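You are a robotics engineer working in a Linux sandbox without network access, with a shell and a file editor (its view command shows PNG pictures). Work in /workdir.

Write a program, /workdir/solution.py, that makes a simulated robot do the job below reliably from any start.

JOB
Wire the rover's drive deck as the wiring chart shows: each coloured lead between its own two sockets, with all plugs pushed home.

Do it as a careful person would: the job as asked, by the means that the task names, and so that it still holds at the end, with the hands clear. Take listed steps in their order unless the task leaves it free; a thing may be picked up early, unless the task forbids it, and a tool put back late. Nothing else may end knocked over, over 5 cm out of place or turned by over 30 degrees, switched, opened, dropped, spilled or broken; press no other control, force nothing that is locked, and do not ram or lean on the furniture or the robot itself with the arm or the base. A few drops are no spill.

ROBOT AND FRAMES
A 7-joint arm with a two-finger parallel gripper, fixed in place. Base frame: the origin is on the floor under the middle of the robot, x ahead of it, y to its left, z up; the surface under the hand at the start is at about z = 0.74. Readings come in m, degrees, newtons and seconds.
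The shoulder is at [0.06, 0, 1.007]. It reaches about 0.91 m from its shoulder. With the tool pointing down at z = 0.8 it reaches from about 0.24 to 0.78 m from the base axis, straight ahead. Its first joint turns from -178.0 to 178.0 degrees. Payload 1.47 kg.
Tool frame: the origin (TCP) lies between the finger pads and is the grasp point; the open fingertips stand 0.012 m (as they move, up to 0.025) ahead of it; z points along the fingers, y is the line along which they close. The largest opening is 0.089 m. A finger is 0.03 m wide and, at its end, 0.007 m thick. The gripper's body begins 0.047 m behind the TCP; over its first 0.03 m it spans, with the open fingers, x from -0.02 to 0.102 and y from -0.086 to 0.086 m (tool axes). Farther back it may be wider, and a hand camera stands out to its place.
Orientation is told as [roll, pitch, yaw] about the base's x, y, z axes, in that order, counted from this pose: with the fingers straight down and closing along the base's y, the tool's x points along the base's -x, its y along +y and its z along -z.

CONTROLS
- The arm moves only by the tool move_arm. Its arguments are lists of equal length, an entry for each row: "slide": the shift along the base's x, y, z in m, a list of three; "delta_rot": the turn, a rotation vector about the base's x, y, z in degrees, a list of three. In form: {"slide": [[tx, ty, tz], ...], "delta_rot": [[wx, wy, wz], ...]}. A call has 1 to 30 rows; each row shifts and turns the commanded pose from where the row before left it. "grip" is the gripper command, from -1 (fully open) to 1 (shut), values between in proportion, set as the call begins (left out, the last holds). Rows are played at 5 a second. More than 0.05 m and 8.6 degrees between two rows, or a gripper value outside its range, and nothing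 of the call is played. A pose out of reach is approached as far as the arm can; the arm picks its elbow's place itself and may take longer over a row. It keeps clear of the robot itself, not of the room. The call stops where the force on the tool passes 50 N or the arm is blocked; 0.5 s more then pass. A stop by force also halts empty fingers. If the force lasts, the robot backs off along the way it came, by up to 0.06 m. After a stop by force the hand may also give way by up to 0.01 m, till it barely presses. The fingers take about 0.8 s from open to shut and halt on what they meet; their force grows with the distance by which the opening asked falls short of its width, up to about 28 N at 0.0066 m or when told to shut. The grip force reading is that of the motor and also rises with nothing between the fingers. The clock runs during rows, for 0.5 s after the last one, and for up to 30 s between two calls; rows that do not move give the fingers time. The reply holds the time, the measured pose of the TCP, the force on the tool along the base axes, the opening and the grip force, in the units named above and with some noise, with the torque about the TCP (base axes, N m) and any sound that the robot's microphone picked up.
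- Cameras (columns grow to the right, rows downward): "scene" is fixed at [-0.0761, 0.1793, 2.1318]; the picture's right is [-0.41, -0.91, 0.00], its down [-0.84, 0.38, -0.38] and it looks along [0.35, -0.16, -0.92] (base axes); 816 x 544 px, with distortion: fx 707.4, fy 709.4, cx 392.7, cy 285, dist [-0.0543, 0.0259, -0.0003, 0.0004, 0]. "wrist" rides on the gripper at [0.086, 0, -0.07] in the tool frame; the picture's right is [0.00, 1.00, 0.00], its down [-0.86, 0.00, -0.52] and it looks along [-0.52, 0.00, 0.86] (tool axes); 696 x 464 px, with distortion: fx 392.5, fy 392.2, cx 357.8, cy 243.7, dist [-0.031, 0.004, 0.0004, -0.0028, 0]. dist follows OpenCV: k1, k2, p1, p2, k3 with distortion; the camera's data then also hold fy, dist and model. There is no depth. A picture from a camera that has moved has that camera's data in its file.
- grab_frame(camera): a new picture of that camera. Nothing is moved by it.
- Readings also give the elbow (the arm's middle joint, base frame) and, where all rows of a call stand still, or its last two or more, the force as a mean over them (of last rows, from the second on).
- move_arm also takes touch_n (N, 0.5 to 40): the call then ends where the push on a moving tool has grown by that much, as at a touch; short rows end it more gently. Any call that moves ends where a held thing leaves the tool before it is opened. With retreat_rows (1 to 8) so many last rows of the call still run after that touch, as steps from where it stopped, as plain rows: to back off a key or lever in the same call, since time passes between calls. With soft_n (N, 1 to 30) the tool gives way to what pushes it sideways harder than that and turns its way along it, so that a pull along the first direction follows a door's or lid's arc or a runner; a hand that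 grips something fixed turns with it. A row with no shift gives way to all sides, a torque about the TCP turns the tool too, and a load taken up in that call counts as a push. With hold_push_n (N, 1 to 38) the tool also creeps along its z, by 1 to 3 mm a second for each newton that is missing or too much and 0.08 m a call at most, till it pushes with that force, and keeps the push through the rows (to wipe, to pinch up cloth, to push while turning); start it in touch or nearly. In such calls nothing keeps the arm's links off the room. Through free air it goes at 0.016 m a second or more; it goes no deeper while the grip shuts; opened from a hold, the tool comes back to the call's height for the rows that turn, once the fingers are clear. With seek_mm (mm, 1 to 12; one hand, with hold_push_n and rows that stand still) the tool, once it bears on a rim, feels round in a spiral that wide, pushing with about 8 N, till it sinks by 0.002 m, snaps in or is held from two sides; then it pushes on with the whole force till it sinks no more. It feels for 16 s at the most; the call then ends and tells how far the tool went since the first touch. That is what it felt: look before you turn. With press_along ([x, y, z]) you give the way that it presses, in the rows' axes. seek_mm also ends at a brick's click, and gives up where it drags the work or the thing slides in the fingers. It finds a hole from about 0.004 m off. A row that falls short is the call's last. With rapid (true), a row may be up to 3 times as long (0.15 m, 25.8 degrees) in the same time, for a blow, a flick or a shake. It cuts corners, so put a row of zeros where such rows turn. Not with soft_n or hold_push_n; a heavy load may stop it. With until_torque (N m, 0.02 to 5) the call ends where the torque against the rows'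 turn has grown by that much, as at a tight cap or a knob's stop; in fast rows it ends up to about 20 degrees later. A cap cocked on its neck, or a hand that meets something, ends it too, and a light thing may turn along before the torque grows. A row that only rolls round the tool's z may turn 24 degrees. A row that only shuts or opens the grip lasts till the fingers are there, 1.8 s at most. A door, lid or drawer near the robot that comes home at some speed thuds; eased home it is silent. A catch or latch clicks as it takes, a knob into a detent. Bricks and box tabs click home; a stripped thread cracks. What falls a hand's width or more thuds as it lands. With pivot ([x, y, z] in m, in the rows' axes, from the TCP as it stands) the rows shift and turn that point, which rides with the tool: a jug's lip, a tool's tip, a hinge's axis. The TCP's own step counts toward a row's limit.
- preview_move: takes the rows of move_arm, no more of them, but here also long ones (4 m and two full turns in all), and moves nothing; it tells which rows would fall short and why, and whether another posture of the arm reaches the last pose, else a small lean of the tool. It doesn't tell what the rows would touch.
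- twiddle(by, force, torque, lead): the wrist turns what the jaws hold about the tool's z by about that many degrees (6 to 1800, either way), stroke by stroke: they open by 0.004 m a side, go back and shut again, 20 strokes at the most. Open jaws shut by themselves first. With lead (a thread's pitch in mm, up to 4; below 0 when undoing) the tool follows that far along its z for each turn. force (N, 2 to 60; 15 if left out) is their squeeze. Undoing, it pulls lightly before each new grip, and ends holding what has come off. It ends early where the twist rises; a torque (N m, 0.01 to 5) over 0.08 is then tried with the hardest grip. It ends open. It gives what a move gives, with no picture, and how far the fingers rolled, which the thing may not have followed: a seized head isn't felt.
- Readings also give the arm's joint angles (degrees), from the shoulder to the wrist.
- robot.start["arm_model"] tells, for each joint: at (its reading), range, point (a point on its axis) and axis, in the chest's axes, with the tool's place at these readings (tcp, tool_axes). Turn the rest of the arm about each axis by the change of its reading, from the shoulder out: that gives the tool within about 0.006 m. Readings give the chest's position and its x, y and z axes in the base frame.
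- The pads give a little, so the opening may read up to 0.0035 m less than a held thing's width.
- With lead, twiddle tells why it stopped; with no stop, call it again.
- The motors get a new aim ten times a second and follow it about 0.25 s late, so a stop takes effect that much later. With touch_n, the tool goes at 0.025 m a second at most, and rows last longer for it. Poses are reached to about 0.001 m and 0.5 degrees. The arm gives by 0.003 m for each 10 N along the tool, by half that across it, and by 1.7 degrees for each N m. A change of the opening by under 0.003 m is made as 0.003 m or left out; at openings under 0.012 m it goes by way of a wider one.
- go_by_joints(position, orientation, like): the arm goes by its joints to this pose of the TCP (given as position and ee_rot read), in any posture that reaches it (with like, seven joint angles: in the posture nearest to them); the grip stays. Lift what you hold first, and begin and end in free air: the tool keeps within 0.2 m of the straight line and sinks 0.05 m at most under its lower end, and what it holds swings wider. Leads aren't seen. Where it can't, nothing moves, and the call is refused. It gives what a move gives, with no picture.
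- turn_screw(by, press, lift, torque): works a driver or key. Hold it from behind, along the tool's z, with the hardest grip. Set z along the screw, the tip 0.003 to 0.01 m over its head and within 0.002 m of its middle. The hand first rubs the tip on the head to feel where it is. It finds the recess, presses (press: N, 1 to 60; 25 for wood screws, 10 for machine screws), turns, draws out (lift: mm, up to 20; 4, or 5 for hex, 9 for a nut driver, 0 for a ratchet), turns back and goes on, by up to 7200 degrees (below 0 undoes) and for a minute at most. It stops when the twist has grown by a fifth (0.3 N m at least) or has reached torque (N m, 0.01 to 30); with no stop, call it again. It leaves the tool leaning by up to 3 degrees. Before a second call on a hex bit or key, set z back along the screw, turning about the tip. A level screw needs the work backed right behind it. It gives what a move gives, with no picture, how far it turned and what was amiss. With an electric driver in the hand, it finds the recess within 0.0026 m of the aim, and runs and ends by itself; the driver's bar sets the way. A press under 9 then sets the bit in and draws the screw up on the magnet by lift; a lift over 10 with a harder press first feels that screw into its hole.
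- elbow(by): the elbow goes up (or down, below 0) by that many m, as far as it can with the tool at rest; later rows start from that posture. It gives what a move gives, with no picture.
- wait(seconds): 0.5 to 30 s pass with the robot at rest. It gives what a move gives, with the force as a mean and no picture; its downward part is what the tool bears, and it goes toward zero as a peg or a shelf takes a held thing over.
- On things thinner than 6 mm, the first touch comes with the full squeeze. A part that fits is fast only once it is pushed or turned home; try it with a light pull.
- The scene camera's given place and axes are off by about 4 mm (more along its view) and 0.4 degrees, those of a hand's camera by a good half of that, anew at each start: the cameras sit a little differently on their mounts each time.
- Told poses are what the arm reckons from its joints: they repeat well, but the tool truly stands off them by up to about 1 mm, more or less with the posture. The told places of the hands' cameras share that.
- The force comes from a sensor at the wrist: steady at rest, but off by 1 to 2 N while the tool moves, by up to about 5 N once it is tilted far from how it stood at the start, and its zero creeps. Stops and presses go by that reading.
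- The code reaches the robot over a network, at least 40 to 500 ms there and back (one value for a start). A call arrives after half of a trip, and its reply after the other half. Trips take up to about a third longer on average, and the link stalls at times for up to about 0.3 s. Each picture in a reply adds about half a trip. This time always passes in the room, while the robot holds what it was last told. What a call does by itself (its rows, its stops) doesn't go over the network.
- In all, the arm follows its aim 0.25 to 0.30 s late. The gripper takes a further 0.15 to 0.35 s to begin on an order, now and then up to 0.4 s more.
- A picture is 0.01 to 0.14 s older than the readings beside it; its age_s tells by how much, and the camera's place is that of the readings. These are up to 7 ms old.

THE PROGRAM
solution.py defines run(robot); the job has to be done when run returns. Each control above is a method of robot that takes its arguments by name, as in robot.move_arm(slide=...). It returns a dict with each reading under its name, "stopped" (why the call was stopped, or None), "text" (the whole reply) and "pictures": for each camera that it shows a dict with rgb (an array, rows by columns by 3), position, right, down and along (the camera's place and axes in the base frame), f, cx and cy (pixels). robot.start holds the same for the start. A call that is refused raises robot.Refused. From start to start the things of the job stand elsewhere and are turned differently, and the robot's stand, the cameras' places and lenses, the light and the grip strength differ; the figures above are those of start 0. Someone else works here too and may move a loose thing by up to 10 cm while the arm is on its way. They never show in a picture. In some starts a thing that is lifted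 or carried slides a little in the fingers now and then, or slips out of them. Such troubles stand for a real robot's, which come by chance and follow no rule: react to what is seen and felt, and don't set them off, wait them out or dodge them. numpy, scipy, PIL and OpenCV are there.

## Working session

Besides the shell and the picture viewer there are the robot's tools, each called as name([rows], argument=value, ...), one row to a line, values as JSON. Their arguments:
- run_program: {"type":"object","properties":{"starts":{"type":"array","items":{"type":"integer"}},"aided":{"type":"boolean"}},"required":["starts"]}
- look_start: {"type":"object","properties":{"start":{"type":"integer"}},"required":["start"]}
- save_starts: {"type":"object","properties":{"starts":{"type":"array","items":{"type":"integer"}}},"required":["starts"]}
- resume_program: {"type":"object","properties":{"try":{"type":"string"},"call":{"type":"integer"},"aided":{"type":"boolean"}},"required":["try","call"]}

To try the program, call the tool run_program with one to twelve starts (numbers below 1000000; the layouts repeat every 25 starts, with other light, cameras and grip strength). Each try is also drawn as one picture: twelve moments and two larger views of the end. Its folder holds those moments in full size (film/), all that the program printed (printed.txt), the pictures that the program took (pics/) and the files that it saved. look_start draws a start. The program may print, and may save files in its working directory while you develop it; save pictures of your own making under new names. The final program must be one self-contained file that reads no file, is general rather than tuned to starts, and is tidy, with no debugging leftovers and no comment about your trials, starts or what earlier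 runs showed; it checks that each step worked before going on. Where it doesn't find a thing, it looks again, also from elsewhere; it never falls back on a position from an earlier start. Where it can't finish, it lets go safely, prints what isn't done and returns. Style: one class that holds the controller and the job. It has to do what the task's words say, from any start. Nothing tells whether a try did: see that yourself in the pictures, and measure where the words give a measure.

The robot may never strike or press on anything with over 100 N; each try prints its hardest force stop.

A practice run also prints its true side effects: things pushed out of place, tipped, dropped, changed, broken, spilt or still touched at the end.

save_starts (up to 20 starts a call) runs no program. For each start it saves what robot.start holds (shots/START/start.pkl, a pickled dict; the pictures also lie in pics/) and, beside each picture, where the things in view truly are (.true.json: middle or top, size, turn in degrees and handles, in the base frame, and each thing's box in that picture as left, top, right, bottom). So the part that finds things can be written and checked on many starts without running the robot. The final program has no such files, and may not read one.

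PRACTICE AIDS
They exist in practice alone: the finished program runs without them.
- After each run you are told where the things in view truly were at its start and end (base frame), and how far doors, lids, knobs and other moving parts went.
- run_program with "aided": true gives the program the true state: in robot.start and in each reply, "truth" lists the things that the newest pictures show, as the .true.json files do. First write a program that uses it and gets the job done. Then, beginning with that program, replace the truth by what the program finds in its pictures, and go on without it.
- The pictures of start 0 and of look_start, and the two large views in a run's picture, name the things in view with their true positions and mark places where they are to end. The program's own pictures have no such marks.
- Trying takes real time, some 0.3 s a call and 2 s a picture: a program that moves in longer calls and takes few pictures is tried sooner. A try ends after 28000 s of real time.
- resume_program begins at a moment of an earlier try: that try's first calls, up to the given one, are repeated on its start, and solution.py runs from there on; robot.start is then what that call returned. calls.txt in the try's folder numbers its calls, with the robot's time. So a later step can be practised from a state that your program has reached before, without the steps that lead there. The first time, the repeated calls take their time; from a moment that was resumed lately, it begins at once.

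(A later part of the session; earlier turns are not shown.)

View /workdir/v/a.png

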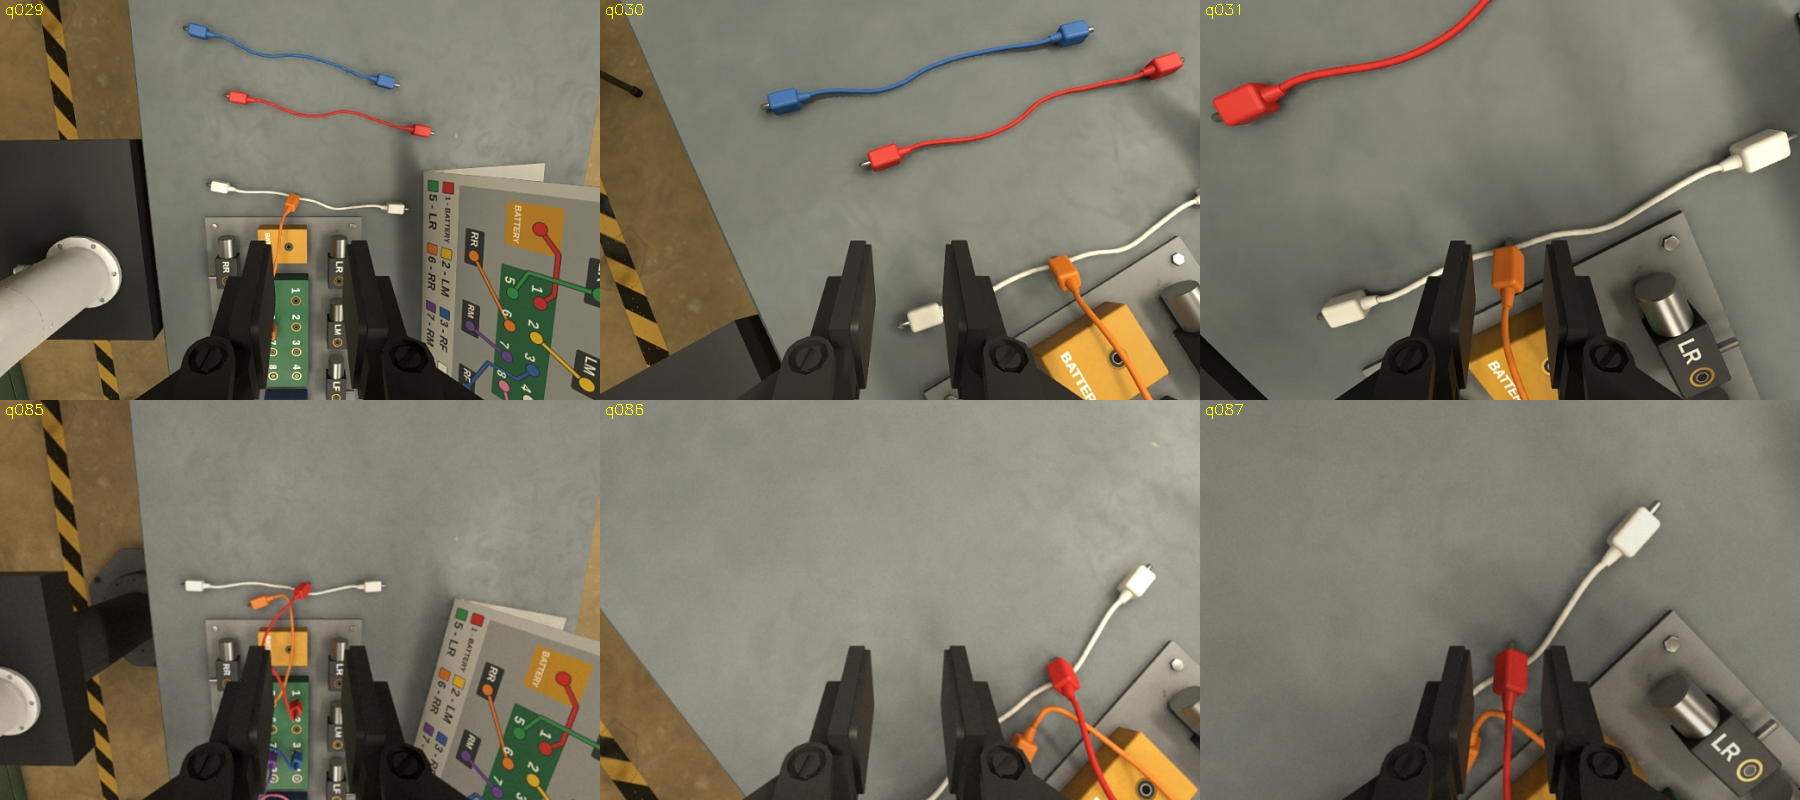

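```bash
cd /workdir && ls && wc -l src/*.py && cat src/a_geo.py src/b_see.py
```

```text
__pycache__
build.sh
cal.pkl
crop.py
dev.py
dev2.py
dev3.py
devtail.py
geo.py
lib.py
lib2.py
m1.py
m2.py
mont.py
old
pics
runs
shots
show.py
solution.py
src
start0
sumup.py
t_cal.py
t_chart0.py
t_col.py
t_empty.py
t_find.py
t_hand.py
t_loc.py
t_see.py
t_warm.py
v
  235 src/a_geo.py
  226 src/b_see.py
  256 src/c_arm.py
  384 src/d_job.py
   88 src/e_run.py
 1189 total
"""Wires the rover's drive deck after the chart that stands behind it.

The hand camera finds the deck, reads the chart and finds each plug. Lead by lead, one plug is taken off the
table with the hand leaning back and trailed to the hub, so that the other is left lying beside the deck; that
one then goes to its own socket. A plug's pin is felt into the socket and pushed until it snaps. Where the
hand has no room to bring the pin upright, the plug is swivelled in the socket between the eased fingers.
"""
import itertools
from types import SimpleNamespace

import cv2
import numpy as np
from scipy.optimize import least_squares, linear_sum_assignment, minimize
from scipy.spatial.transform import Rotation

UP = np.array([0.0, 0.0, 1.0])
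STILL = np.zeros(3)

# The deck, about the middle of the hub's top: x towards the chart, y towards the battery.
HUB = {'1': (.020, .0645), '2': (.020, .0175), '3': (.020, -.0295), '4': (.020, -.0765),
       '5': (-.020, .0645), '6': (-.020, .0175), '7': (-.020, -.0295), '8': (-.020, -.0765)}
MOTORS = {'LR': (.088, .0985), 'LM': (.088, -.0115), 'LF': (.088, -.1215),
          'RR': (-.088, .0985), 'RM': (-.088, -.0115), 'RF': (-.088, -.1215)}
OUTER = {'BATTERY': (.010, .1555), 'RADIO': (.010, -.1545), **MOTORS}
SOCKETS = {**HUB, **OUTER}
DECK_HEIGHT = .0325
PLATE = (.118, .185, .004)
# Its blocks: x from and to, y from and to, and the lead colours that a block may be taken for.
BLOCKS = [(-.039, .039, -.099, .099, ('green',)), (-.038, .038, .127, .183, ('orange', 'yellow')),
          (-.038, .038, -.183, -.127, ('blue',))]
BLOCKS += [(x - .016, x + .016, y - .014, y + .068, ()) for x, y in MOTORS.values()]

# The chart: half its width, its length up the slope, its lean, its stand's depth, and how it draws the deck.
CHART = SimpleNamespace(half=.21, length=.30, lean=30.0, foot=.16, middle=.1675, squeeze=.84)

# The leads: hue from and to, and the usual saturation, with the table taken as neutral.
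COLOURS = {'red': (-7, 13, .66), 'orange': (15, 38, .66), 'yellow': (40, 72, .62), 'green': (100, 165, .48),
           'blue': (200, 242, .52), 'purple': (252, 305, .47), 'pink': (315, 352, .40), 'white': None}

# A plug, about the middle of its body and along its pin.
PINS = {colour: (.0275, .0015) if colour == 'pink' else (.024, .0025) for colour in COLOURS}  # its tip, its radius
BODY = np.array([np.multiply(side, np.array([.0095, .0055, .0055]) + .0025 * np.array(way) / np.linalg.norm(way))
                 for side in itertools.product((-1, 1), repeat=3)
                 for way in itertools.product((0, 1), repeat=3) if any(way)])
SLEEVE, STUB = (np.array([(x, r * np.cos(a), r * np.sin(a)) for x, r in ends for a in np.arange(8) * np.pi / 4])
                for ends in (((-.011, .0045), (-.022, .0031)), ((-.020, .0021), (-.029, .0021))))

BLEED = .6  # pixels by which a colour spreads past its edge

# The hand, in the tool frame.
LENS = np.array([.086, 0.0, -.070])
LENS_TILT = 31.0
FINGERTIP = .0245
HEEL = -.015
SHOULDER = np.array([.06, 0.0, 1.007])
# Balls that take up the fingers, then the rest of the hand and the wrist with a margin: x, y, z, radius.
FINGER_BALLS = np.array([(x, side * y, z, r) for side in (-1, 1) for y, z, r in ((.016, .0205, .004), (.021, 0, .008))
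                         for x in (-.015 + r, 0, .015 - r)])
HAND_BALLS = np.array([(x, side * y, z, r) for side in (-1, 1) for x, y, z, r in
                       ((0, .035, -.03, .022), (0, .04, -.06, .026), (.045, .015, -.068, .022),
                        (.086, .012, -.068, .022), (.086, .035, -.068, .022))]
                      + [(0, 0, z, .053) for z in (-.11, -.15, -.19, -.23, -.26)])
WRIST = SimpleNamespace(behind=.247, aside=.076, radius=.065, nearest=.21, farthest=.635, swing=168)
WIDEST, AJAR = .0889, .026
LEVER = (.0285, .010)  # where a plug swivels in eased fingers: behind its tip, and towards the camera
PROUD = .015  # how far the middle of a seated plug's body stands over its socket
HOVER, OVER_LEADS = .045, .125  # heights over the deck
SPAN = .22  # how far from its socket a lead's free end comes to lie


def turn(vector):
    """The matrix of a rotation vector in degrees."""
    return Rotation.from_rotvec(vector, degrees=True).as_matrix()


def wrap(angle):
    return (angle + 180) % 360 - 180


def heading(angle):
    return np.array([np.cos(np.radians(angle)), np.sin(np.radians(angle)), 0.0])


def bearing(vector):
    return np.degrees(np.arctan2(vector[1], vector[0]))


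def unit(vector):
    return vector / (np.linalg.norm(vector, axis=-1, keepdims=True) + 1e-12)


def ramp(value, low, high):
    return np.clip((value - low) / (high - low), 0, 1)


def tool_axes(yaw, tilt):
    """The tool frame with the camera's side towards yaw and the fingers swung that way by tilt."""
    return turn([0, 0, yaw]) @ turn([0, -tilt, 0]) @ np.diag([1.0, -1.0, -1.0])


def tool_angles(axes):
    """The yaw and tilt of a tool frame."""
    return np.degrees([np.arctan2(axes[0, 1], -axes[1, 1]), np.arctan2(axes[2, 0], -axes[2, 2])])


def in_tool(angle):
    """The way that lies by an angle from the tool's z towards its x."""
    return np.array([np.sin(np.radians(angle)), 0.0, np.cos(np.radians(angle))])


def grip_for(opening):
    return float(np.clip(1 - 2 * opening / WIDEST, -1, 1))


def raised(pose, height):
    return (pose[0] + height * UP, *pose[1:])


def at_height(pose, z):
    return (np.array([*pose[0][:2], z]), *pose[1:])


def spare_reach(place, yaw, tilt):
    """How far a pose lies within what the arm and its last joint can reach; below zero outside it."""
    way = tool_axes(yaw, tilt)[:, 2]
    back = place - WRIST.behind * way - SHOULDER
    wrist = back - WRIST.aside * unit(back - (back @ way) * way)
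    return min(WRIST.farthest - np.linalg.norm(wrist), np.linalg.norm(back[:2]) - WRIST.nearest,
               (WRIST.swing + 1 - abs(wrap(yaw - bearing(place - SHOULDER)))) / 100)


def drawn_in(place, yaw, tilt):
    """A pose shifted to or from the robot as far as it takes to be well within reach."""
    out = heading(bearing(place - SHOULDER))
    shifts = sorted(np.arange(-.3, .15, .01), key=abs)
    return place + out * next((s for s in shifts if spare_reach(place + s * out, yaw, tilt) > .009), 0), yaw, tilt


def pivot_of(hold):
    """The point, in the tool frame, about which a held plug swivels."""
    return hold.tip - LEVER[0] * in_tool(hold.angle) + LEVER[1] * in_tool(hold.angle + 90)


def travel_for(lean):
    """How far the fingers have to move on to bring a leaning plug upright on its tip."""
    return LEVER[0] * np.sin(np.radians(lean)) + LEVER[1] * (1 - np.cos(np.radians(lean)))


def swivelled(hold, by):
    """A hold (the tip in the tool frame, the pin's angle from the tool's z) after the plug has swivelled."""
    pivot = pivot_of(hold)
    return SimpleNamespace(**{**vars(hold), 'tip': pivot + turn([0, -by, 0]) @ (hold.tip - pivot), 'angle': hold.angle - by})


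def box_distance(points, low, high):
    beyond = np.maximum(np.subtract(low, points), np.subtract(points, high))
    return np.linalg.norm(np.maximum(beyond, 0), axis=-1) + np.minimum(beyond.max(-1), 0)


def segment_distance(points, start, end):
    """The level distance of points from a line between two places."""
    offset, line = (points - start)[..., :2], (end - start)[:2]
    return np.linalg.norm(offset - np.clip(offset @ line / (line @ line), 0, 1)[..., None] * line, axis=-1)


def plug_axes(plug):
    """A plug's frame; a plug is x, y, z of its body, the pin's bearing, its dip and its roll."""
    return Rotation.from_euler('ZYX', plug[3:6].T, degrees=True).as_matrix()


def corners(*spans):
    return np.array(list(itertools.product(*spans)))


def remounted(shot, mount):
    """The shot with its camera shifted (mm) and turned (degrees) in its own axes."""
    return SimpleNamespace(**{**vars(shot), 'place': shot.place + shot.axes @ mount[:3] / 1000,
                              'axes': shot.axes @ turn(mount[3:])})


def project(shot, points):
    """Pixels of points; those far outside the view land far outside the picture."""
    local = (np.asarray(points) - shot.place) @ shot.axes
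    depth = np.maximum(local[..., 2], 1e-3)
    x, y = np.clip(local[..., 0] / depth, -1.6, 1.6), np.clip(local[..., 1] / depth, -1.6, 1.6)
    k1, k2, p1, p2, k3 = shot.dist
    r = x * x + y * y
    gain = 1 + r * (k1 + r * (k2 + r * k3))
    lens = shot.lens
    return np.stack([lens[0, 0] * (x * gain + 2 * p1 * x * y + p2 * (r + 2 * x * x)) + lens[0, 2],
                     lens[1, 1] * (y * gain + 2 * p2 * x * y + p1 * (r + 2 * y * y)) + lens[1, 2]], -1)


def rays(shot, pixels):
    pixels = np.asarray(pixels, float)
    flat = cv2.undistortPoints(pixels.reshape(-1, 1, 2), shot.lens, shot.dist).reshape(pixels.shape)
    return unit(np.concatenate([flat, np.ones(flat.shape[:-1] + (1,))], -1) @ shot.axes.T)


def on_level(shot, pixels, z):
    way = rays(shot, pixels)
    return shot.place + way * ((z - shot.place[2]) / np.minimum(way[..., 2], -1e-3))[..., None]


def sample(shot, image, points, outside=0):
    """The values of an image of this shot at a two-dimensional array of points in the room."""
    at = project(shot, points).astype(np.float32)
    return cv2.remap(image, at[..., 0], at[..., 1], cv2.INTER_LINEAR, borderValue=(outside,) * 3)


def level_grid(centre, half_x, half_y, step):
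    x, y = np.meshgrid(np.arange(-half_x, half_x + step / 2, step), np.arange(-half_y, half_y + step / 2, step),
                       indexing='ij')
    return np.stack([x, y, 0 * x], -1) + centre


def ring_centre(shot, guess, reach):
    """The middle of the most round pattern within reach of a guessed socket, and how marked it is."""
    step, rim = .0004, .0095
    grid = level_grid(guess, reach + rim, reach + rim, step)
    if sample(shot, shot.clear, grid).min() < .99:
        return None, 0.0
    patch = np.sqrt(sample(shot, shot.rgb, grid))
    n = int(round(rim / step))
    radius = np.hypot(*np.mgrid[-n:n + 1, -n:n + 1])
    means = []
    for r in np.arange(4, n, 1.5):
        band = np.maximum(0, 1 - np.abs(radius - r) / 1.5).astype(np.float32)
        means.append(cv2.filter2D(patch, -1, band / band.sum())[n:-n, n:-n])
    score = (np.diff(means, axis=0) ** 2).sum((0, 3))
    i, j = np.unravel_index(score.argmax(), score.shape)
    if not (0 < i < score.shape[0] - 1 and 0 < j < score.shape[1] - 1):
        return None, 0.0
    shift = [(a - c) / (2 * (a - 2 * b + c)) for a, b, c in (score[i - 1:i + 2, j], score[i, j - 1:j + 2])]
    return grid[i + n, j + n] + step * np.array(shift + [0]), float(score[i, j])


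def cover(shot, solids):
    """A mask of the pixels that the convex hulls of some sets of points take up."""
    mask = np.zeros(shot.rgb.shape[:2], np.uint8)
    for points in solids:
        if ((points - shot.place) @ shot.axes[:, 2]).min() > .01:
            cv2.fillConvexPoly(mask, cv2.convexHull(project(shot, points).astype(np.int32)), 1)
    return mask.astype(np.float32)


def finger_solids(opening):
    """Hulls round the two fingers and their knuckles, in the tool frame."""
    tip = FINGERTIP + .002 - .012 * (opening / .089) ** 2
    inner = opening / 2 - .001
    parts = [np.vstack([corners((-.017, .017), (inner, inner + .011), (tip,)),
                        corners((-.017, .017), (inner, inner + .026), (tip - .035, tip - .07))]),
             corners((-.02, .02), (inner, inner + .042), (tip - .042, tip - .08))]
    return [part * (1, side, 1) for part in parts for side in (-1, 1)]


def table_white(shot):
    """The colour of the grey table, which fills most of the picture."""
    pixels = shot.rgb[shot.clear > .5][::7]
    grey = (np.ptp(pixels, axis=1) < .22 * pixels.max(1)) & (pixels.max(1) > .2)
    return np.median(pixels[grey], axis=0)


def develop(shot, white):
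    """Adds hue, saturation, value and the table's brightness nearby, all with the table taken as neutral."""
    shot.ceiling = 1 / white.max()
    rgb = np.minimum(shot.rgb / white, shot.ceiling).astype(np.float32)
    _, shot.tint, shot.value = cv2.split(cv2.cvtColor(rgb, cv2.COLOR_RGB2HSV))
    bare = (shot.tint < .18) * (shot.value > .5) * (shot.value < min(1.35, .9 * shot.ceiling)) * shot.clear + 1e-3
    size = (int(np.clip(.07 * shot.lens[0, 0] / shot.range, 35, 151)),) * 2
    shot.ground = cv2.blur(bare * np.clip(shot.value, .5, 1.35), size) / cv2.blur(bare, size)
    burnt = np.maximum(shot.rgb / white, (shot.rgb > .985) * 1.8 * shot.ground[..., None])
    shot.hsv = cv2.cvtColor(burnt.astype(np.float32), cv2.COLOR_RGB2HSV)


def likeness(shot, colour):
    """How much each pixel looks like a lead of this colour, from 0 to 1."""
    if colour not in shot.maps:
        if COLOURS[colour] is None:
            span = np.maximum(np.minimum(1.9 * shot.ground, shot.ceiling) - shot.ground, .15)
            found = ramp((shot.value - shot.ground) / span, .2, .6) * ramp(shot.tint, .24, .16)
        else:
            hue, saturation, value = cv2.split(shot.hsv)
            low, high, usual = COLOURS[colour]
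            off = np.abs(wrap(hue - (low + high) / 2)) - (high - low) / 2
            found = ramp(off, 2.5, -1.5) * ramp(saturation, .35 * usual, .7 * usual) * ramp(saturation * value, .08, .2)
        shot.maps[colour] = (found * shot.clear).astype(np.float32)
    return shot.maps[colour]


def outline(shot, pixels, solids, blur):
    """How far each pixel lies inside the picture of some convex solids, from 0 to 1."""
    inside = np.zeros(len(pixels))
    for points in solids:
        hull = cv2.convexHull(project(shot, points).astype(np.float32))[:, 0].astype(float)
        normals = unit((np.roll(hull, -1, 0) - hull)[:, ::-1] * (1, -1))
        beyond = (pixels @ normals.T - (hull * normals).sum(1)).max(1)
        inside = np.maximum(inside, np.clip(.5 - (beyond - BLEED) / blur, 0, 1))
    return inside


def plug_solids(plug, parts=(BODY, SLEEVE, STUB)):
    axes = plug_axes(plug)
    return [plug[:3] + part @ axes.T for part in parts]


def patch_round(shot, colour, point):
    """Pixels round a point, how much they look like the colour, how far they count, and pixels to a metre."""
    scale = shot.lens[0, 0] / max((point - shot.place) @ shot.axes[:, 2], .05)
    reach, step = .036 * scale, max(1, int(scale / 1100))
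    offsets = np.mgrid[-int(reach):int(reach) + 1:step, -int(reach):int(reach) + 1:step].reshape(2, -1).T
    pixels = offsets[np.hypot(*offsets.T) < reach] + project(shot, point).astype(int)
    pixels = pixels[((pixels >= 0) & (pixels < shot.rgb.shape[1::-1])).all(1)]
    at = pixels[:, 1], pixels[:, 0]
    others = np.max([likeness(shot, other)[at] for other in COLOURS if other not in (colour, 'white')], axis=0)
    weight = shot.clear[at] * (1 - shot.mimics[colour][at]) * (1 - .6 * others)
    return pixels.astype(float), likeness(shot, colour)[at], weight, scale, step


def fit_plug(shots, colour, guess, table):
    """The pose of a loose plug that best explains the pictures, and how well it does so, up to 1."""
    units = np.array([.001, .001, .001, 4, 4, 8])
    plug = np.array(guess, float)
    for blur, flat in ((.005, False), (.0016, False), (.0016, True)):
        if flat and (abs(plug[4]) > 8 or plug[2] > table + .0115):
            break
        patches = [patch_round(shot, colour, plug[:3]) for shot in shots]

        def misfit(change, start=plug, patches=patches, blur=blur, flat=flat):
            trial = start + change * units
            solids = plug_solids(trial)
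            errors = [(outline(shot, pixels, solids, max(blur * scale, 2)) - like) * weight * step * 1100 / scale
                      for shot, (pixels, like, weight, scale, step) in zip(shots, patches)]
            length, radius = PINS[colour]
            lowest = min(solids[0][:, 2].min(), trial[2] - (length - radius) * np.sin(np.radians(trial[4])) - radius) - table
            firm = 300 if flat else 1 if len(shots) > 1 else 3
            afloat = firm * np.arcsinh(lowest / .008) if len(shots) > 1 else lowest / .0003
            return np.concatenate(errors + [[min(lowest, 0) / .0007, afloat, firm * trial[4] / 60, firm * trial[5] / 20]])

        plug = plug + units * least_squares(misfit, np.zeros(6), jac=slopes(misfit), max_nfev=12,
                                            xtol=1e-2, ftol=1e-3).x
    marks = []
    for shot, (pixels, like, weight, scale, step) in zip(shots, patches):
        body, tail = (outline(shot, pixels, plug_solids(plug, parts), 1) for parts in ((BODY,), (SLEEVE, STUB)))
        rim = outline(shot, pixels, plug_solids(plug, (BODY * (1.4, 1.7, 1.7),)), 1) * (1 - body) * (1 - tail)
        tail = tail * (1 - body)
        fill, spill, cord = ((like * weight) @ part / (weight @ part + 1) for part in (body, rim, tail))
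        seen = min(weight @ body / (.024 * .016), weight @ rim / (.024 * .016)) * (step / scale) ** 2
        marks.append((fill - spill - .5 * max(0.0, .5 - cord)) * ramp(seen, .2, .55))
    return plug, float(min(marks))


def locate_plug(shots, colour, lump, table):
    """The best fit of a plug, lying, tail up or standing, to a lump of its colour in the last picture."""
    sight = unit(lump - shots[-1].place)
    fits = []
    for dip in (0, 30, 65):
        rest = table + max(.008, .003 + .021 * np.sin(np.radians(dip)))
        heights = rest + (np.arange(0, .05, .004) if len(shots) > 1 else np.zeros(1))
        plugs = np.array([(*(lump + sight * (z - lump[2]) / sight[2]), yaw, dip, 0) for z in heights for yaw in range(0, 360, 10)])
        spine = plugs[:, None, :3] - np.arange(-.008, .032, .003)[:, None] * plug_axes(plugs.T)[:, None, :, 0]
        score = sum(sample(shot, cv2.blur(likeness(shot, colour), (3, 3)), spine).mean(1) for shot in shots)
        fits.append(fit_plug(shots, colour, plugs[score.argmax()], table))
        if fits[-1][1] > .85 or fits[-1][1] < .2:
            break
    return max(fits, key=lambda fit: fit[1])


def slopes(function, step=.15):
    """The Jacobian of a function by steps that are wide enough to see past the pixel grid."""
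    def jacobian(at):
        here = function(at)
        return np.stack([(function(at + step * way) - here) / step for way in np.eye(len(at))], axis=1)
    return jacobian


def lumps(shot, colour, centre, reach, table):
    """Where patches of a colour that could be plugs show on the table, within reach of a point."""
    grid = level_grid(np.array([centre[0], centre[1], table + .009]), reach, reach, .0015)
    like = sample(shot, likeness(shot, colour) * (1 - shot.mimics[colour]), grid)
    lump = cv2.GaussianBlur(like, (0, 0), 4) * (cv2.blur(like, (35, 35)) < .42)
    found = []
    while lump.max() > .45 and len(found) < 6:
        found.append(grid[np.unravel_index(lump.argmax(), lump.shape)])
        lump[np.linalg.norm(grid - found[-1], axis=-1) < .026] = 0
    return found


def bare(shot, points, colour=None):
    """How much of a two-dimensional array of points shows bare table, or else the lead of one colour."""
    plain = ((shot.tint < .2) * (np.abs(shot.value / shot.ground - 1) < .3) * shot.clear).astype(np.float32)
    if colour:
        plain = np.maximum(plain, cv2.dilate(likeness(shot, colour), np.ones((5, 5))))
    return sample(shot, plain, points).mean()


def one_lead(shot, colour, first, second):
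    """Whether two plugs are joined by a cord of their colour, which other leads may cross."""
    if not .03 < np.linalg.norm(first[:3] - second[:3]) < .31:
        return False
    cord = cv2.dilate((likeness(shot, colour) > .25).astype(np.uint8), np.ones((13, 13)))
    columns, rows = np.clip(project(shot, [first[:3], second[:3]]).astype(int), 0, np.array(cord.shape[::-1]) - 1).T
    return len(set(cv2.connectedComponents(cord)[1][rows, columns])) == 1


def socket_empty(shot, mouth, colour):
    """Whether a picture shows a socket's ring, and no plug over it."""
    body = sample(shot, likeness(shot, colour), level_grid(mouth + PROUD * UP, .006, .006, .002)).mean()
    return body < .2 and ring_centre(shot, mouth, .002)[1] > .045


def chart_points(pose, across, along):
    """Points on the chart's face; its pose is x, y of the middle of its foot, z of the table, and its bearing."""
    pose = np.asarray(pose)[..., None, :]
    angle, lean = np.radians(pose[..., 3]), np.radians(CHART.lean)
    back = along * np.sin(lean)
    return np.stack([pose[..., 0] + back * np.cos(angle) - across * np.sin(angle),
                     pose[..., 1] + back * np.sin(angle) + across * np.cos(angle),
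                     pose[..., 2] + along * np.cos(lean)], -1)


def drawn(pose, places):
    """Where the chart draws places of the deck."""
    places = np.asarray(places)
    return chart_points(pose, places[:, 1], CHART.middle + CHART.squeeze * places[:, 0])


def find_chart(shot, near):
    """The chart's pose, from the green, amber and blue blocks that it draws, and how well they match."""
    def match(poses, blur, step):
        total = 0
        for x0, x1, y0, y1, colours in BLOCKS[:3]:
            places = corners(np.arange(x0 - .012 + step / 2, x1 + .012, step), np.arange(y0 - .012 + step / 2, y1 + .012, step))
            inside = (places[:, 0] > x0) & (places[:, 0] < x1) & (places[:, 1] > y0) & (places[:, 1] < y1)
            like = sample(shot, maps[colours, blur], drawn(poses, places))
            total = total + (like[:, inside].mean(1) - like[:, ~inside].mean(1)) / 3
        return total

    maps = {(colours, blur): cv2.GaussianBlur(np.minimum(1, sum(likeness(shot, c) for c in colours)), (0, 0), blur)
            for *_, colours in BLOCKS[:3] for blur in (4, 1)}
    poses = corners(near[0] + np.arange(-.09, .14, .012), near[1] + np.arange(-.25, .25, .012), near[2:3], range(-30, 31, 5))
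    pose = poses[match(poses, 4, .012).argmax()]
    units = np.array([[.005, 0, 0, 0], [0, .005, 0, 0], [0, 0, 0, 2]])
    best = minimize(lambda change: -match((pose + change @ units)[None], 1, .003)[0], np.zeros(3), method='Nelder-Mead',
                    options={'initial_simplex': np.vstack([np.zeros(3), np.eye(3)]), 'xatol': .05})
    return pose + best.x @ units, -best.fun


def read_dots(shot, pose, sockets):
    """Which socket the chart gives to each colour, or None unless each dot plainly has its own colour."""
    spread = corners((-.003, 0, .003), (-.003, 0, .003))
    dots = np.array([drawn(pose, np.array(place) + spread) for place in sockets.values()])
    if sample(shot, shot.clear, dots).min() < .99:
        return None
    pale = ramp(sample(shot, shot.tint, dots), .26, .18) * ramp(sample(shot, shot.value, dots), .7, .9)
    votes = np.array([(sample(shot, likeness(shot, colour), dots) if COLOURS[colour] else pale).mean(1)
                      for colour in COLOURS])
    rows, columns = linear_sum_assignment(-votes)
    if np.sort(votes[rows, columns])[1] < .5:
        return None
    return dict(zip(COLOURS, (list(sockets)[column] for column in columns)))
```

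```bash
cd /workdir && cat src/c_arm.py
```

```text
class Trouble(Exception):
    """A step did not work; what it was."""


class Wiring:
    """The controller and the job. A pose is the place of the TCP, its yaw and its tilt."""

    def __init__(self, robot):
        self.robot = robot
        self.heard = {'snap': 0, 'pop': 0}
        self.note(robot.start)
        self.mount = np.zeros(6)
        self.white = None
        self.deck, self.skew = np.array([.46, -.05, .74 + DECK_HEIGHT]), 0.0
        self.found_deck = False
        self.chart = None
        self.plan = {}
        self.seated = {}
        self.seats = {}
        self.expected = {}
        self.views = {}
        self.tried = {name: [] for name in SOCKETS}
        self.missed = []
        self.troubles = {}
        self.held = None

    # Moving

    def listen(self, reply):
        for sound in self.heard:
            self.heard[sound] += any(line.startswith('heard') and sound in line for line in reply['text'].splitlines())
        return reply

    def note(self, reply):
        self.state = self.listen(reply)
        self.tcp = np.array(reply['position'])
        self.axes = Rotation.from_euler('xyz', reply['ee_rot'], degrees=True).as_matrix() @ tool_axes(180, 0)
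        self.force = np.array(reply['force'])

    @property
    def pose(self):
        return (self.tcp, *tool_angles(self.axes))

    def play(self, slides, turns=None, **options):
        """Plays rows, and tells whether they ran to their end."""
        slides = np.array(slides, float)
        turns = 0 * slides if turns is None else np.array(turns, float)
        for first in range(0, len(slides), 30):
            self.note(self.robot.move_arm(slide=slides[first:first + 30].tolist(),
                                          delta_rot=turns[first:first + 30].tolist(), **options))
            if self.held and self.state['opening'] < .011:
                self.held = None
                raise Trouble('the plug slipped out of the fingers')
            if self.state['stopped']:
                return False
        return True

    def spread(self, opening):
        self.play([STILL], grip=grip_for(opening))

    def path(self, goals, step=.045, angle=8.0):
        """Close poses from here through the goals; the yaw goes the way round that the last joint allows."""
        place, yaw, tilt = self.pose
        wound = bearing(place - SHOULDER) - self.state['joint angles'][6]
        if abs(wrap(yaw - bearing(place - SHOULDER))) < 150:
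            wound = bearing(place - SHOULDER)
        poses = [np.array([*place, wound + wrap(yaw - wound), tilt])]
        for place, yaw, tilt in goals:
            ahead = bearing(place - SHOULDER)
            start, last = poses[-1], poses[-1][3] + wrap(yaw - poses[-1][3])
            change = np.array([*place, last if abs(last - ahead) < 185 else ahead + wrap(yaw - ahead), tilt]) - start
            count = int(np.ceil(max(np.linalg.norm(change[:3]) / step, np.hypot(*change[3:]) / angle, 1)))
            poses += [start + change * (i + 1) / count for i in range(count)]
        return [(pose[:3], pose[3], pose[4]) for pose in poses[1:]]

    def rows(self, poses):
        frames = [self.axes] + [tool_axes(yaw, tilt) for _, yaw, tilt in poses]
        turns = [Rotation.from_matrix(new @ old.T).as_rotvec(degrees=True) for old, new in zip(frames, frames[1:])]
        return np.diff([self.tcp] + [pose[0] for pose in poses], axis=0), np.array(turns)

    def passable(self, goals, skip=None):
        """Whether the arm can take the hand through some poses, without its meeting anything fixed."""
        if any(spare_reach(*pose) < 0 for pose in goals):
            return False
        if any(self.clearance(*pose, skip) < 0 for pose in self.path(goals, .06, 15)[1:]):
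            return False
        ways = (self.path(goals, .15 * coarse, 20 * coarse) for coarse in (1, 1.5, 2, 4))
        slides, turns = self.rows(next(poses for poses in ways if len(poses) <= 30))
        try:
            return 'fall short' not in self.listen(self.robot.preview_move(slide=slides.tolist(), delta_rot=turns.tolist()))['text']
        except self.robot.Refused:
            return False

    def move(self, *goals, step=.045, **options):
        """Goes through some poses, and tells how far it ended from the last."""
        slides, turns = self.rows(self.path(goals, step))
        self.play([*slides, STILL], [*turns, STILL], **options)
        return np.linalg.norm(self.tcp - goals[-1][0])

    def fly(self, *goals, **options):
        if self.move(*goals, **options) > .012:
            raise Trouble('the hand did not get where it was going')

    def rise(self):
        """Takes the hand straight up, and then as near the robot as it takes to get high over everything."""
        place, yaw, tilt = self.pose
        if place[2] < self.deck[2] + .2:
            self.move(drawn_in(*at_height(self.pose, max(place[2], self.deck[2] + .14))),
                      drawn_in(*at_height((place, yaw, np.clip(tilt, -15, 30)), self.deck[2] + .24)))

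    def route(self, goal, *then, skip=None):
        """A clear way over the deck and its leads to a pose, such that the poses after it are in reach, or None."""
        place, yaw, tilt = self.pose
        most = 20 if abs(self.path([goal])[-1][1] - self.path([self.pose])[0][1]) > 60 else 90
        for height in self.deck[2] + np.array([.18, .25, .32]):
            goals = [drawn_in(*at_height((place, yaw, min(tilt, most)), max(height, min(place[2], self.deck[2] + .32)))),
                     drawn_in(*at_height((*goal[:2], min(goal[2], most)), max(height, goal[0][2]))), goal]
            if self.passable(goals + list(then), skip):
                return goals
        return None

    def unwind(self, pose):
        """Takes the empty hand to a high pose, with the arm in its plain posture."""
        place, yaw, tilt = pose
        self.rise()
        ahead = bearing(place - SHOULDER)
        angles = Rotation.from_matrix(tool_axes(yaw, tilt) @ tool_axes(180, 0).T).as_euler('xyz', degrees=True)
        try:
            self.note(self.robot.go_by_joints(position=place.tolist(), orientation=angles.tolist(),
                                              like=[ahead, 0, 0, 105, 0, 75, wrap(ahead - yaw)]))
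        except self.robot.Refused:
            self.move(pose)

    # The room

    @property
    def table(self):
        return self.deck[2] - DECK_HEIGHT

    def on_deck(self, points):
        return self.deck + np.asarray(points) @ turn([0, 0, self.skew]).T

    def socket(self, name):
        return self.on_deck((*SOCKETS[name], 0))

    def room(self, points, skip=None):
        """How far points are from the deck, the plugs in it and the chart."""
        local = (points - self.deck) @ turn([0, 0, self.skew])
        boxes = [((-PLATE[0], -PLATE[1], -1), (*PLATE[:2], PLATE[2] - DECK_HEIGHT))]
        boxes += [((x0, y0, -1), (x1, y1, 0)) for x0, x1, y0, y1, _ in BLOCKS]
        boxes += [((x - .009, y - .009, 0), (x + .009, y + .009, .042))
                  for x, y in (SOCKETS[name] for name in self.seated if name != skip)]
        low, high = np.array(boxes).transpose(1, 0, 2)
        distance = box_distance(local[:, None], low, high).min(1)
        if self.chart is not None:
            x, y, z = ((points - self.chart[:3]) @ turn([0, 0, self.chart[3]])).T
            lean = np.radians(CHART.lean)
            beyond = np.array([np.maximum(z * np.sin(lean) - x * np.cos(lean), x - CHART.foot),
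                               np.abs(y) - CHART.half, z - CHART.length * np.cos(lean)])
            distance = np.minimum(distance, np.linalg.norm(np.maximum(beyond, 0), axis=0) - .008)
        return distance

    def clearance(self, place, yaw, tilt, skip=None):
        """The least gap between the hand or wrist and the fixed things; the fingers may come to the table."""
        axes = tool_axes(yaw, tilt)
        aside = unit(np.cross(heading(bearing(place - SHOULDER) + 90), axes[:, 2]))
        balls = np.vstack([FINGER_BALLS, HAND_BALLS])
        centres = np.vstack([place + balls[:, :3] @ axes.T, place - WRIST.behind * axes[:, 2] + WRIST.aside * aside])
        radii = np.append(balls[:, 3], WRIST.radius)
        over_table = (centres[:, 2] - radii - self.table)[len(FINGER_BALLS):]
        return min((self.room(centres, skip) - radii).min(), over_table.min())

    # Looking

    def look(self):
        picture = self.listen(self.robot.grab_frame(camera='wrist'))['pictures']['wrist']
        left, _, right = np.linalg.svd(np.transpose([picture[name] for name in ('right', 'down', 'along')]))
        shot = SimpleNamespace(place=np.array(picture['position']), axes=left @ right, maps={},
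                               lens=np.array([[picture['f'], 0, picture['cx']], [0, picture['fy'], picture['cy']], [0, 0, 1.0]]),
                               dist=np.array(picture['dist'], float), rgb=picture['rgb'].astype(np.float32) / 255)
        shot = remounted(shot, self.mount)
        shot.clear = 1 - cover(shot, [self.tcp + solid @ self.axes.T for solid in finger_solids(self.state['opening'])])
        shot.range = (shot.place[2] - self.table) / max(-shot.axes[2, 2], .5)
        if not self.found_deck:
            self.white = table_white(shot)
        develop(shot, self.white)
        self.mask_mimics(shot)
        return shot

    def mask_mimics(self, shot):
        """Marks, for each colour, the known things that could be taken for a loose plug of it."""
        chart = []
        if self.chart is not None:
            face = chart_points(self.chart, *corners((-CHART.half - .006, CHART.half + .006), (0, CHART.length + .005)).T)
            chart = [np.vstack([face, face[::2] + CHART.foot * heading(self.chart[3])])]
        shot.mimics = {}
        for colour in COLOURS:
            blocks = [self.on_deck(corners((x0 - .002, x1 + .002), (y0 - .002, y1 + .002), (-.028, .001)))
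                      for x0, x1, y0, y1, like in BLOCKS if colour in like or colour == 'white']
            plugs = [self.socket(name) + corners((-.013, .013), (-.013, .013), (0, .05))
                     for name, own in self.seated.items() if own == colour]
            shot.mimics[colour] = cover(shot, chart + blocks + plugs)

    def viewpoint(self, target, distance, yaw, tilt, above=6):
        """The pose that shows a target from a distance, some degrees above the middle of the picture."""
        lens = target - distance * tool_axes(yaw, tilt + above) @ in_tool(-LENS_TILT)
        return lens - tool_axes(yaw, tilt) @ LENS, yaw, tilt

    def find_deck(self):
        """Finds the green hub from high up."""
        for x, y in ((.42, -.04), (.36, .12), (.36, -.2), (.5, -.04)):
            self.unwind((np.array([x, y, self.table + .34]), 0, 28))
            shot = self.look()
            grid = level_grid(np.array([x + .04, y, self.deck[2]]), .2, .3, .002)
            score = cv2.blur(sample(shot, likeness(shot, 'green'), grid), (99, 39), borderType=cv2.BORDER_CONSTANT)
            if score.max() > .4:
                self.deck, self.found_deck = grid[np.unravel_index(score.argmax(), score.shape)], True
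                return shot
        raise Trouble('the deck was not found')

    def read_chart(self):
        for across, distance in ((0, .46), (.08, .42), (-.08, .42), (0, .52)):
            self.fly(self.viewpoint(self.deck + (.24, across, .09), distance, 0, 50, above=8))
            shot = self.look()
            pose, match = find_chart(shot, np.array([self.deck[0] + .19, self.deck[1], self.table]))
            if match > .35:
                self.chart = pose
                inner, outer = read_dots(shot, pose, HUB), read_dots(shot, pose, OUTER)
                if inner and outer:
                    self.plan = {colour: (inner[colour], outer[colour]) for colour in COLOURS}
                    return
        raise Trouble('the chart could not be read')

    def gauge_deck(self):
        """Finds the deck's exact pose and how the camera sits on its mount, from the sockets seen from all round."""
        sightings = []
        for distance, yaw, tilt in ((.30, 50, 40), (.28, 100, 5), (.26, 0, 25), (.28, -100, 5), (.30, -50, 40)):
            self.fly(self.viewpoint(self.deck, distance, yaw, tilt))
            shot = self.look()
            rings = [(place, ring_centre(shot, self.socket(name), .008)[0]) for name, place in SOCKETS.items()]
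            rings = [((*place, 0), project(shot, ring)) for place, ring in rings if ring is not None]
            if rings:
                sightings.append((shot, *map(np.array, zip(*rings))))

        def misfit(trial):
            errors = [project(remounted(shot, trial[4:]), self.deck + trial[:3] / 1000 + places @ turn([0, 0, trial[3]]).T)
                      - pixels for shot, places, pixels in sightings]
            return np.concatenate([np.vstack(errors).ravel(), trial[4:7] / 10, trial[7:]])

        fit = least_squares(misfit, np.zeros(10), loss='cauchy', f_scale=.5) if sightings else None
        if fit is None or (np.abs(fit.fun) < 1).sum() < 50:
            raise Trouble('the sockets were not found')
        self.deck, self.skew, self.mount = self.deck + fit.x[:3] / 1000, fit.x[3], fit.x[4:]
        self.chart[2] = self.table
```

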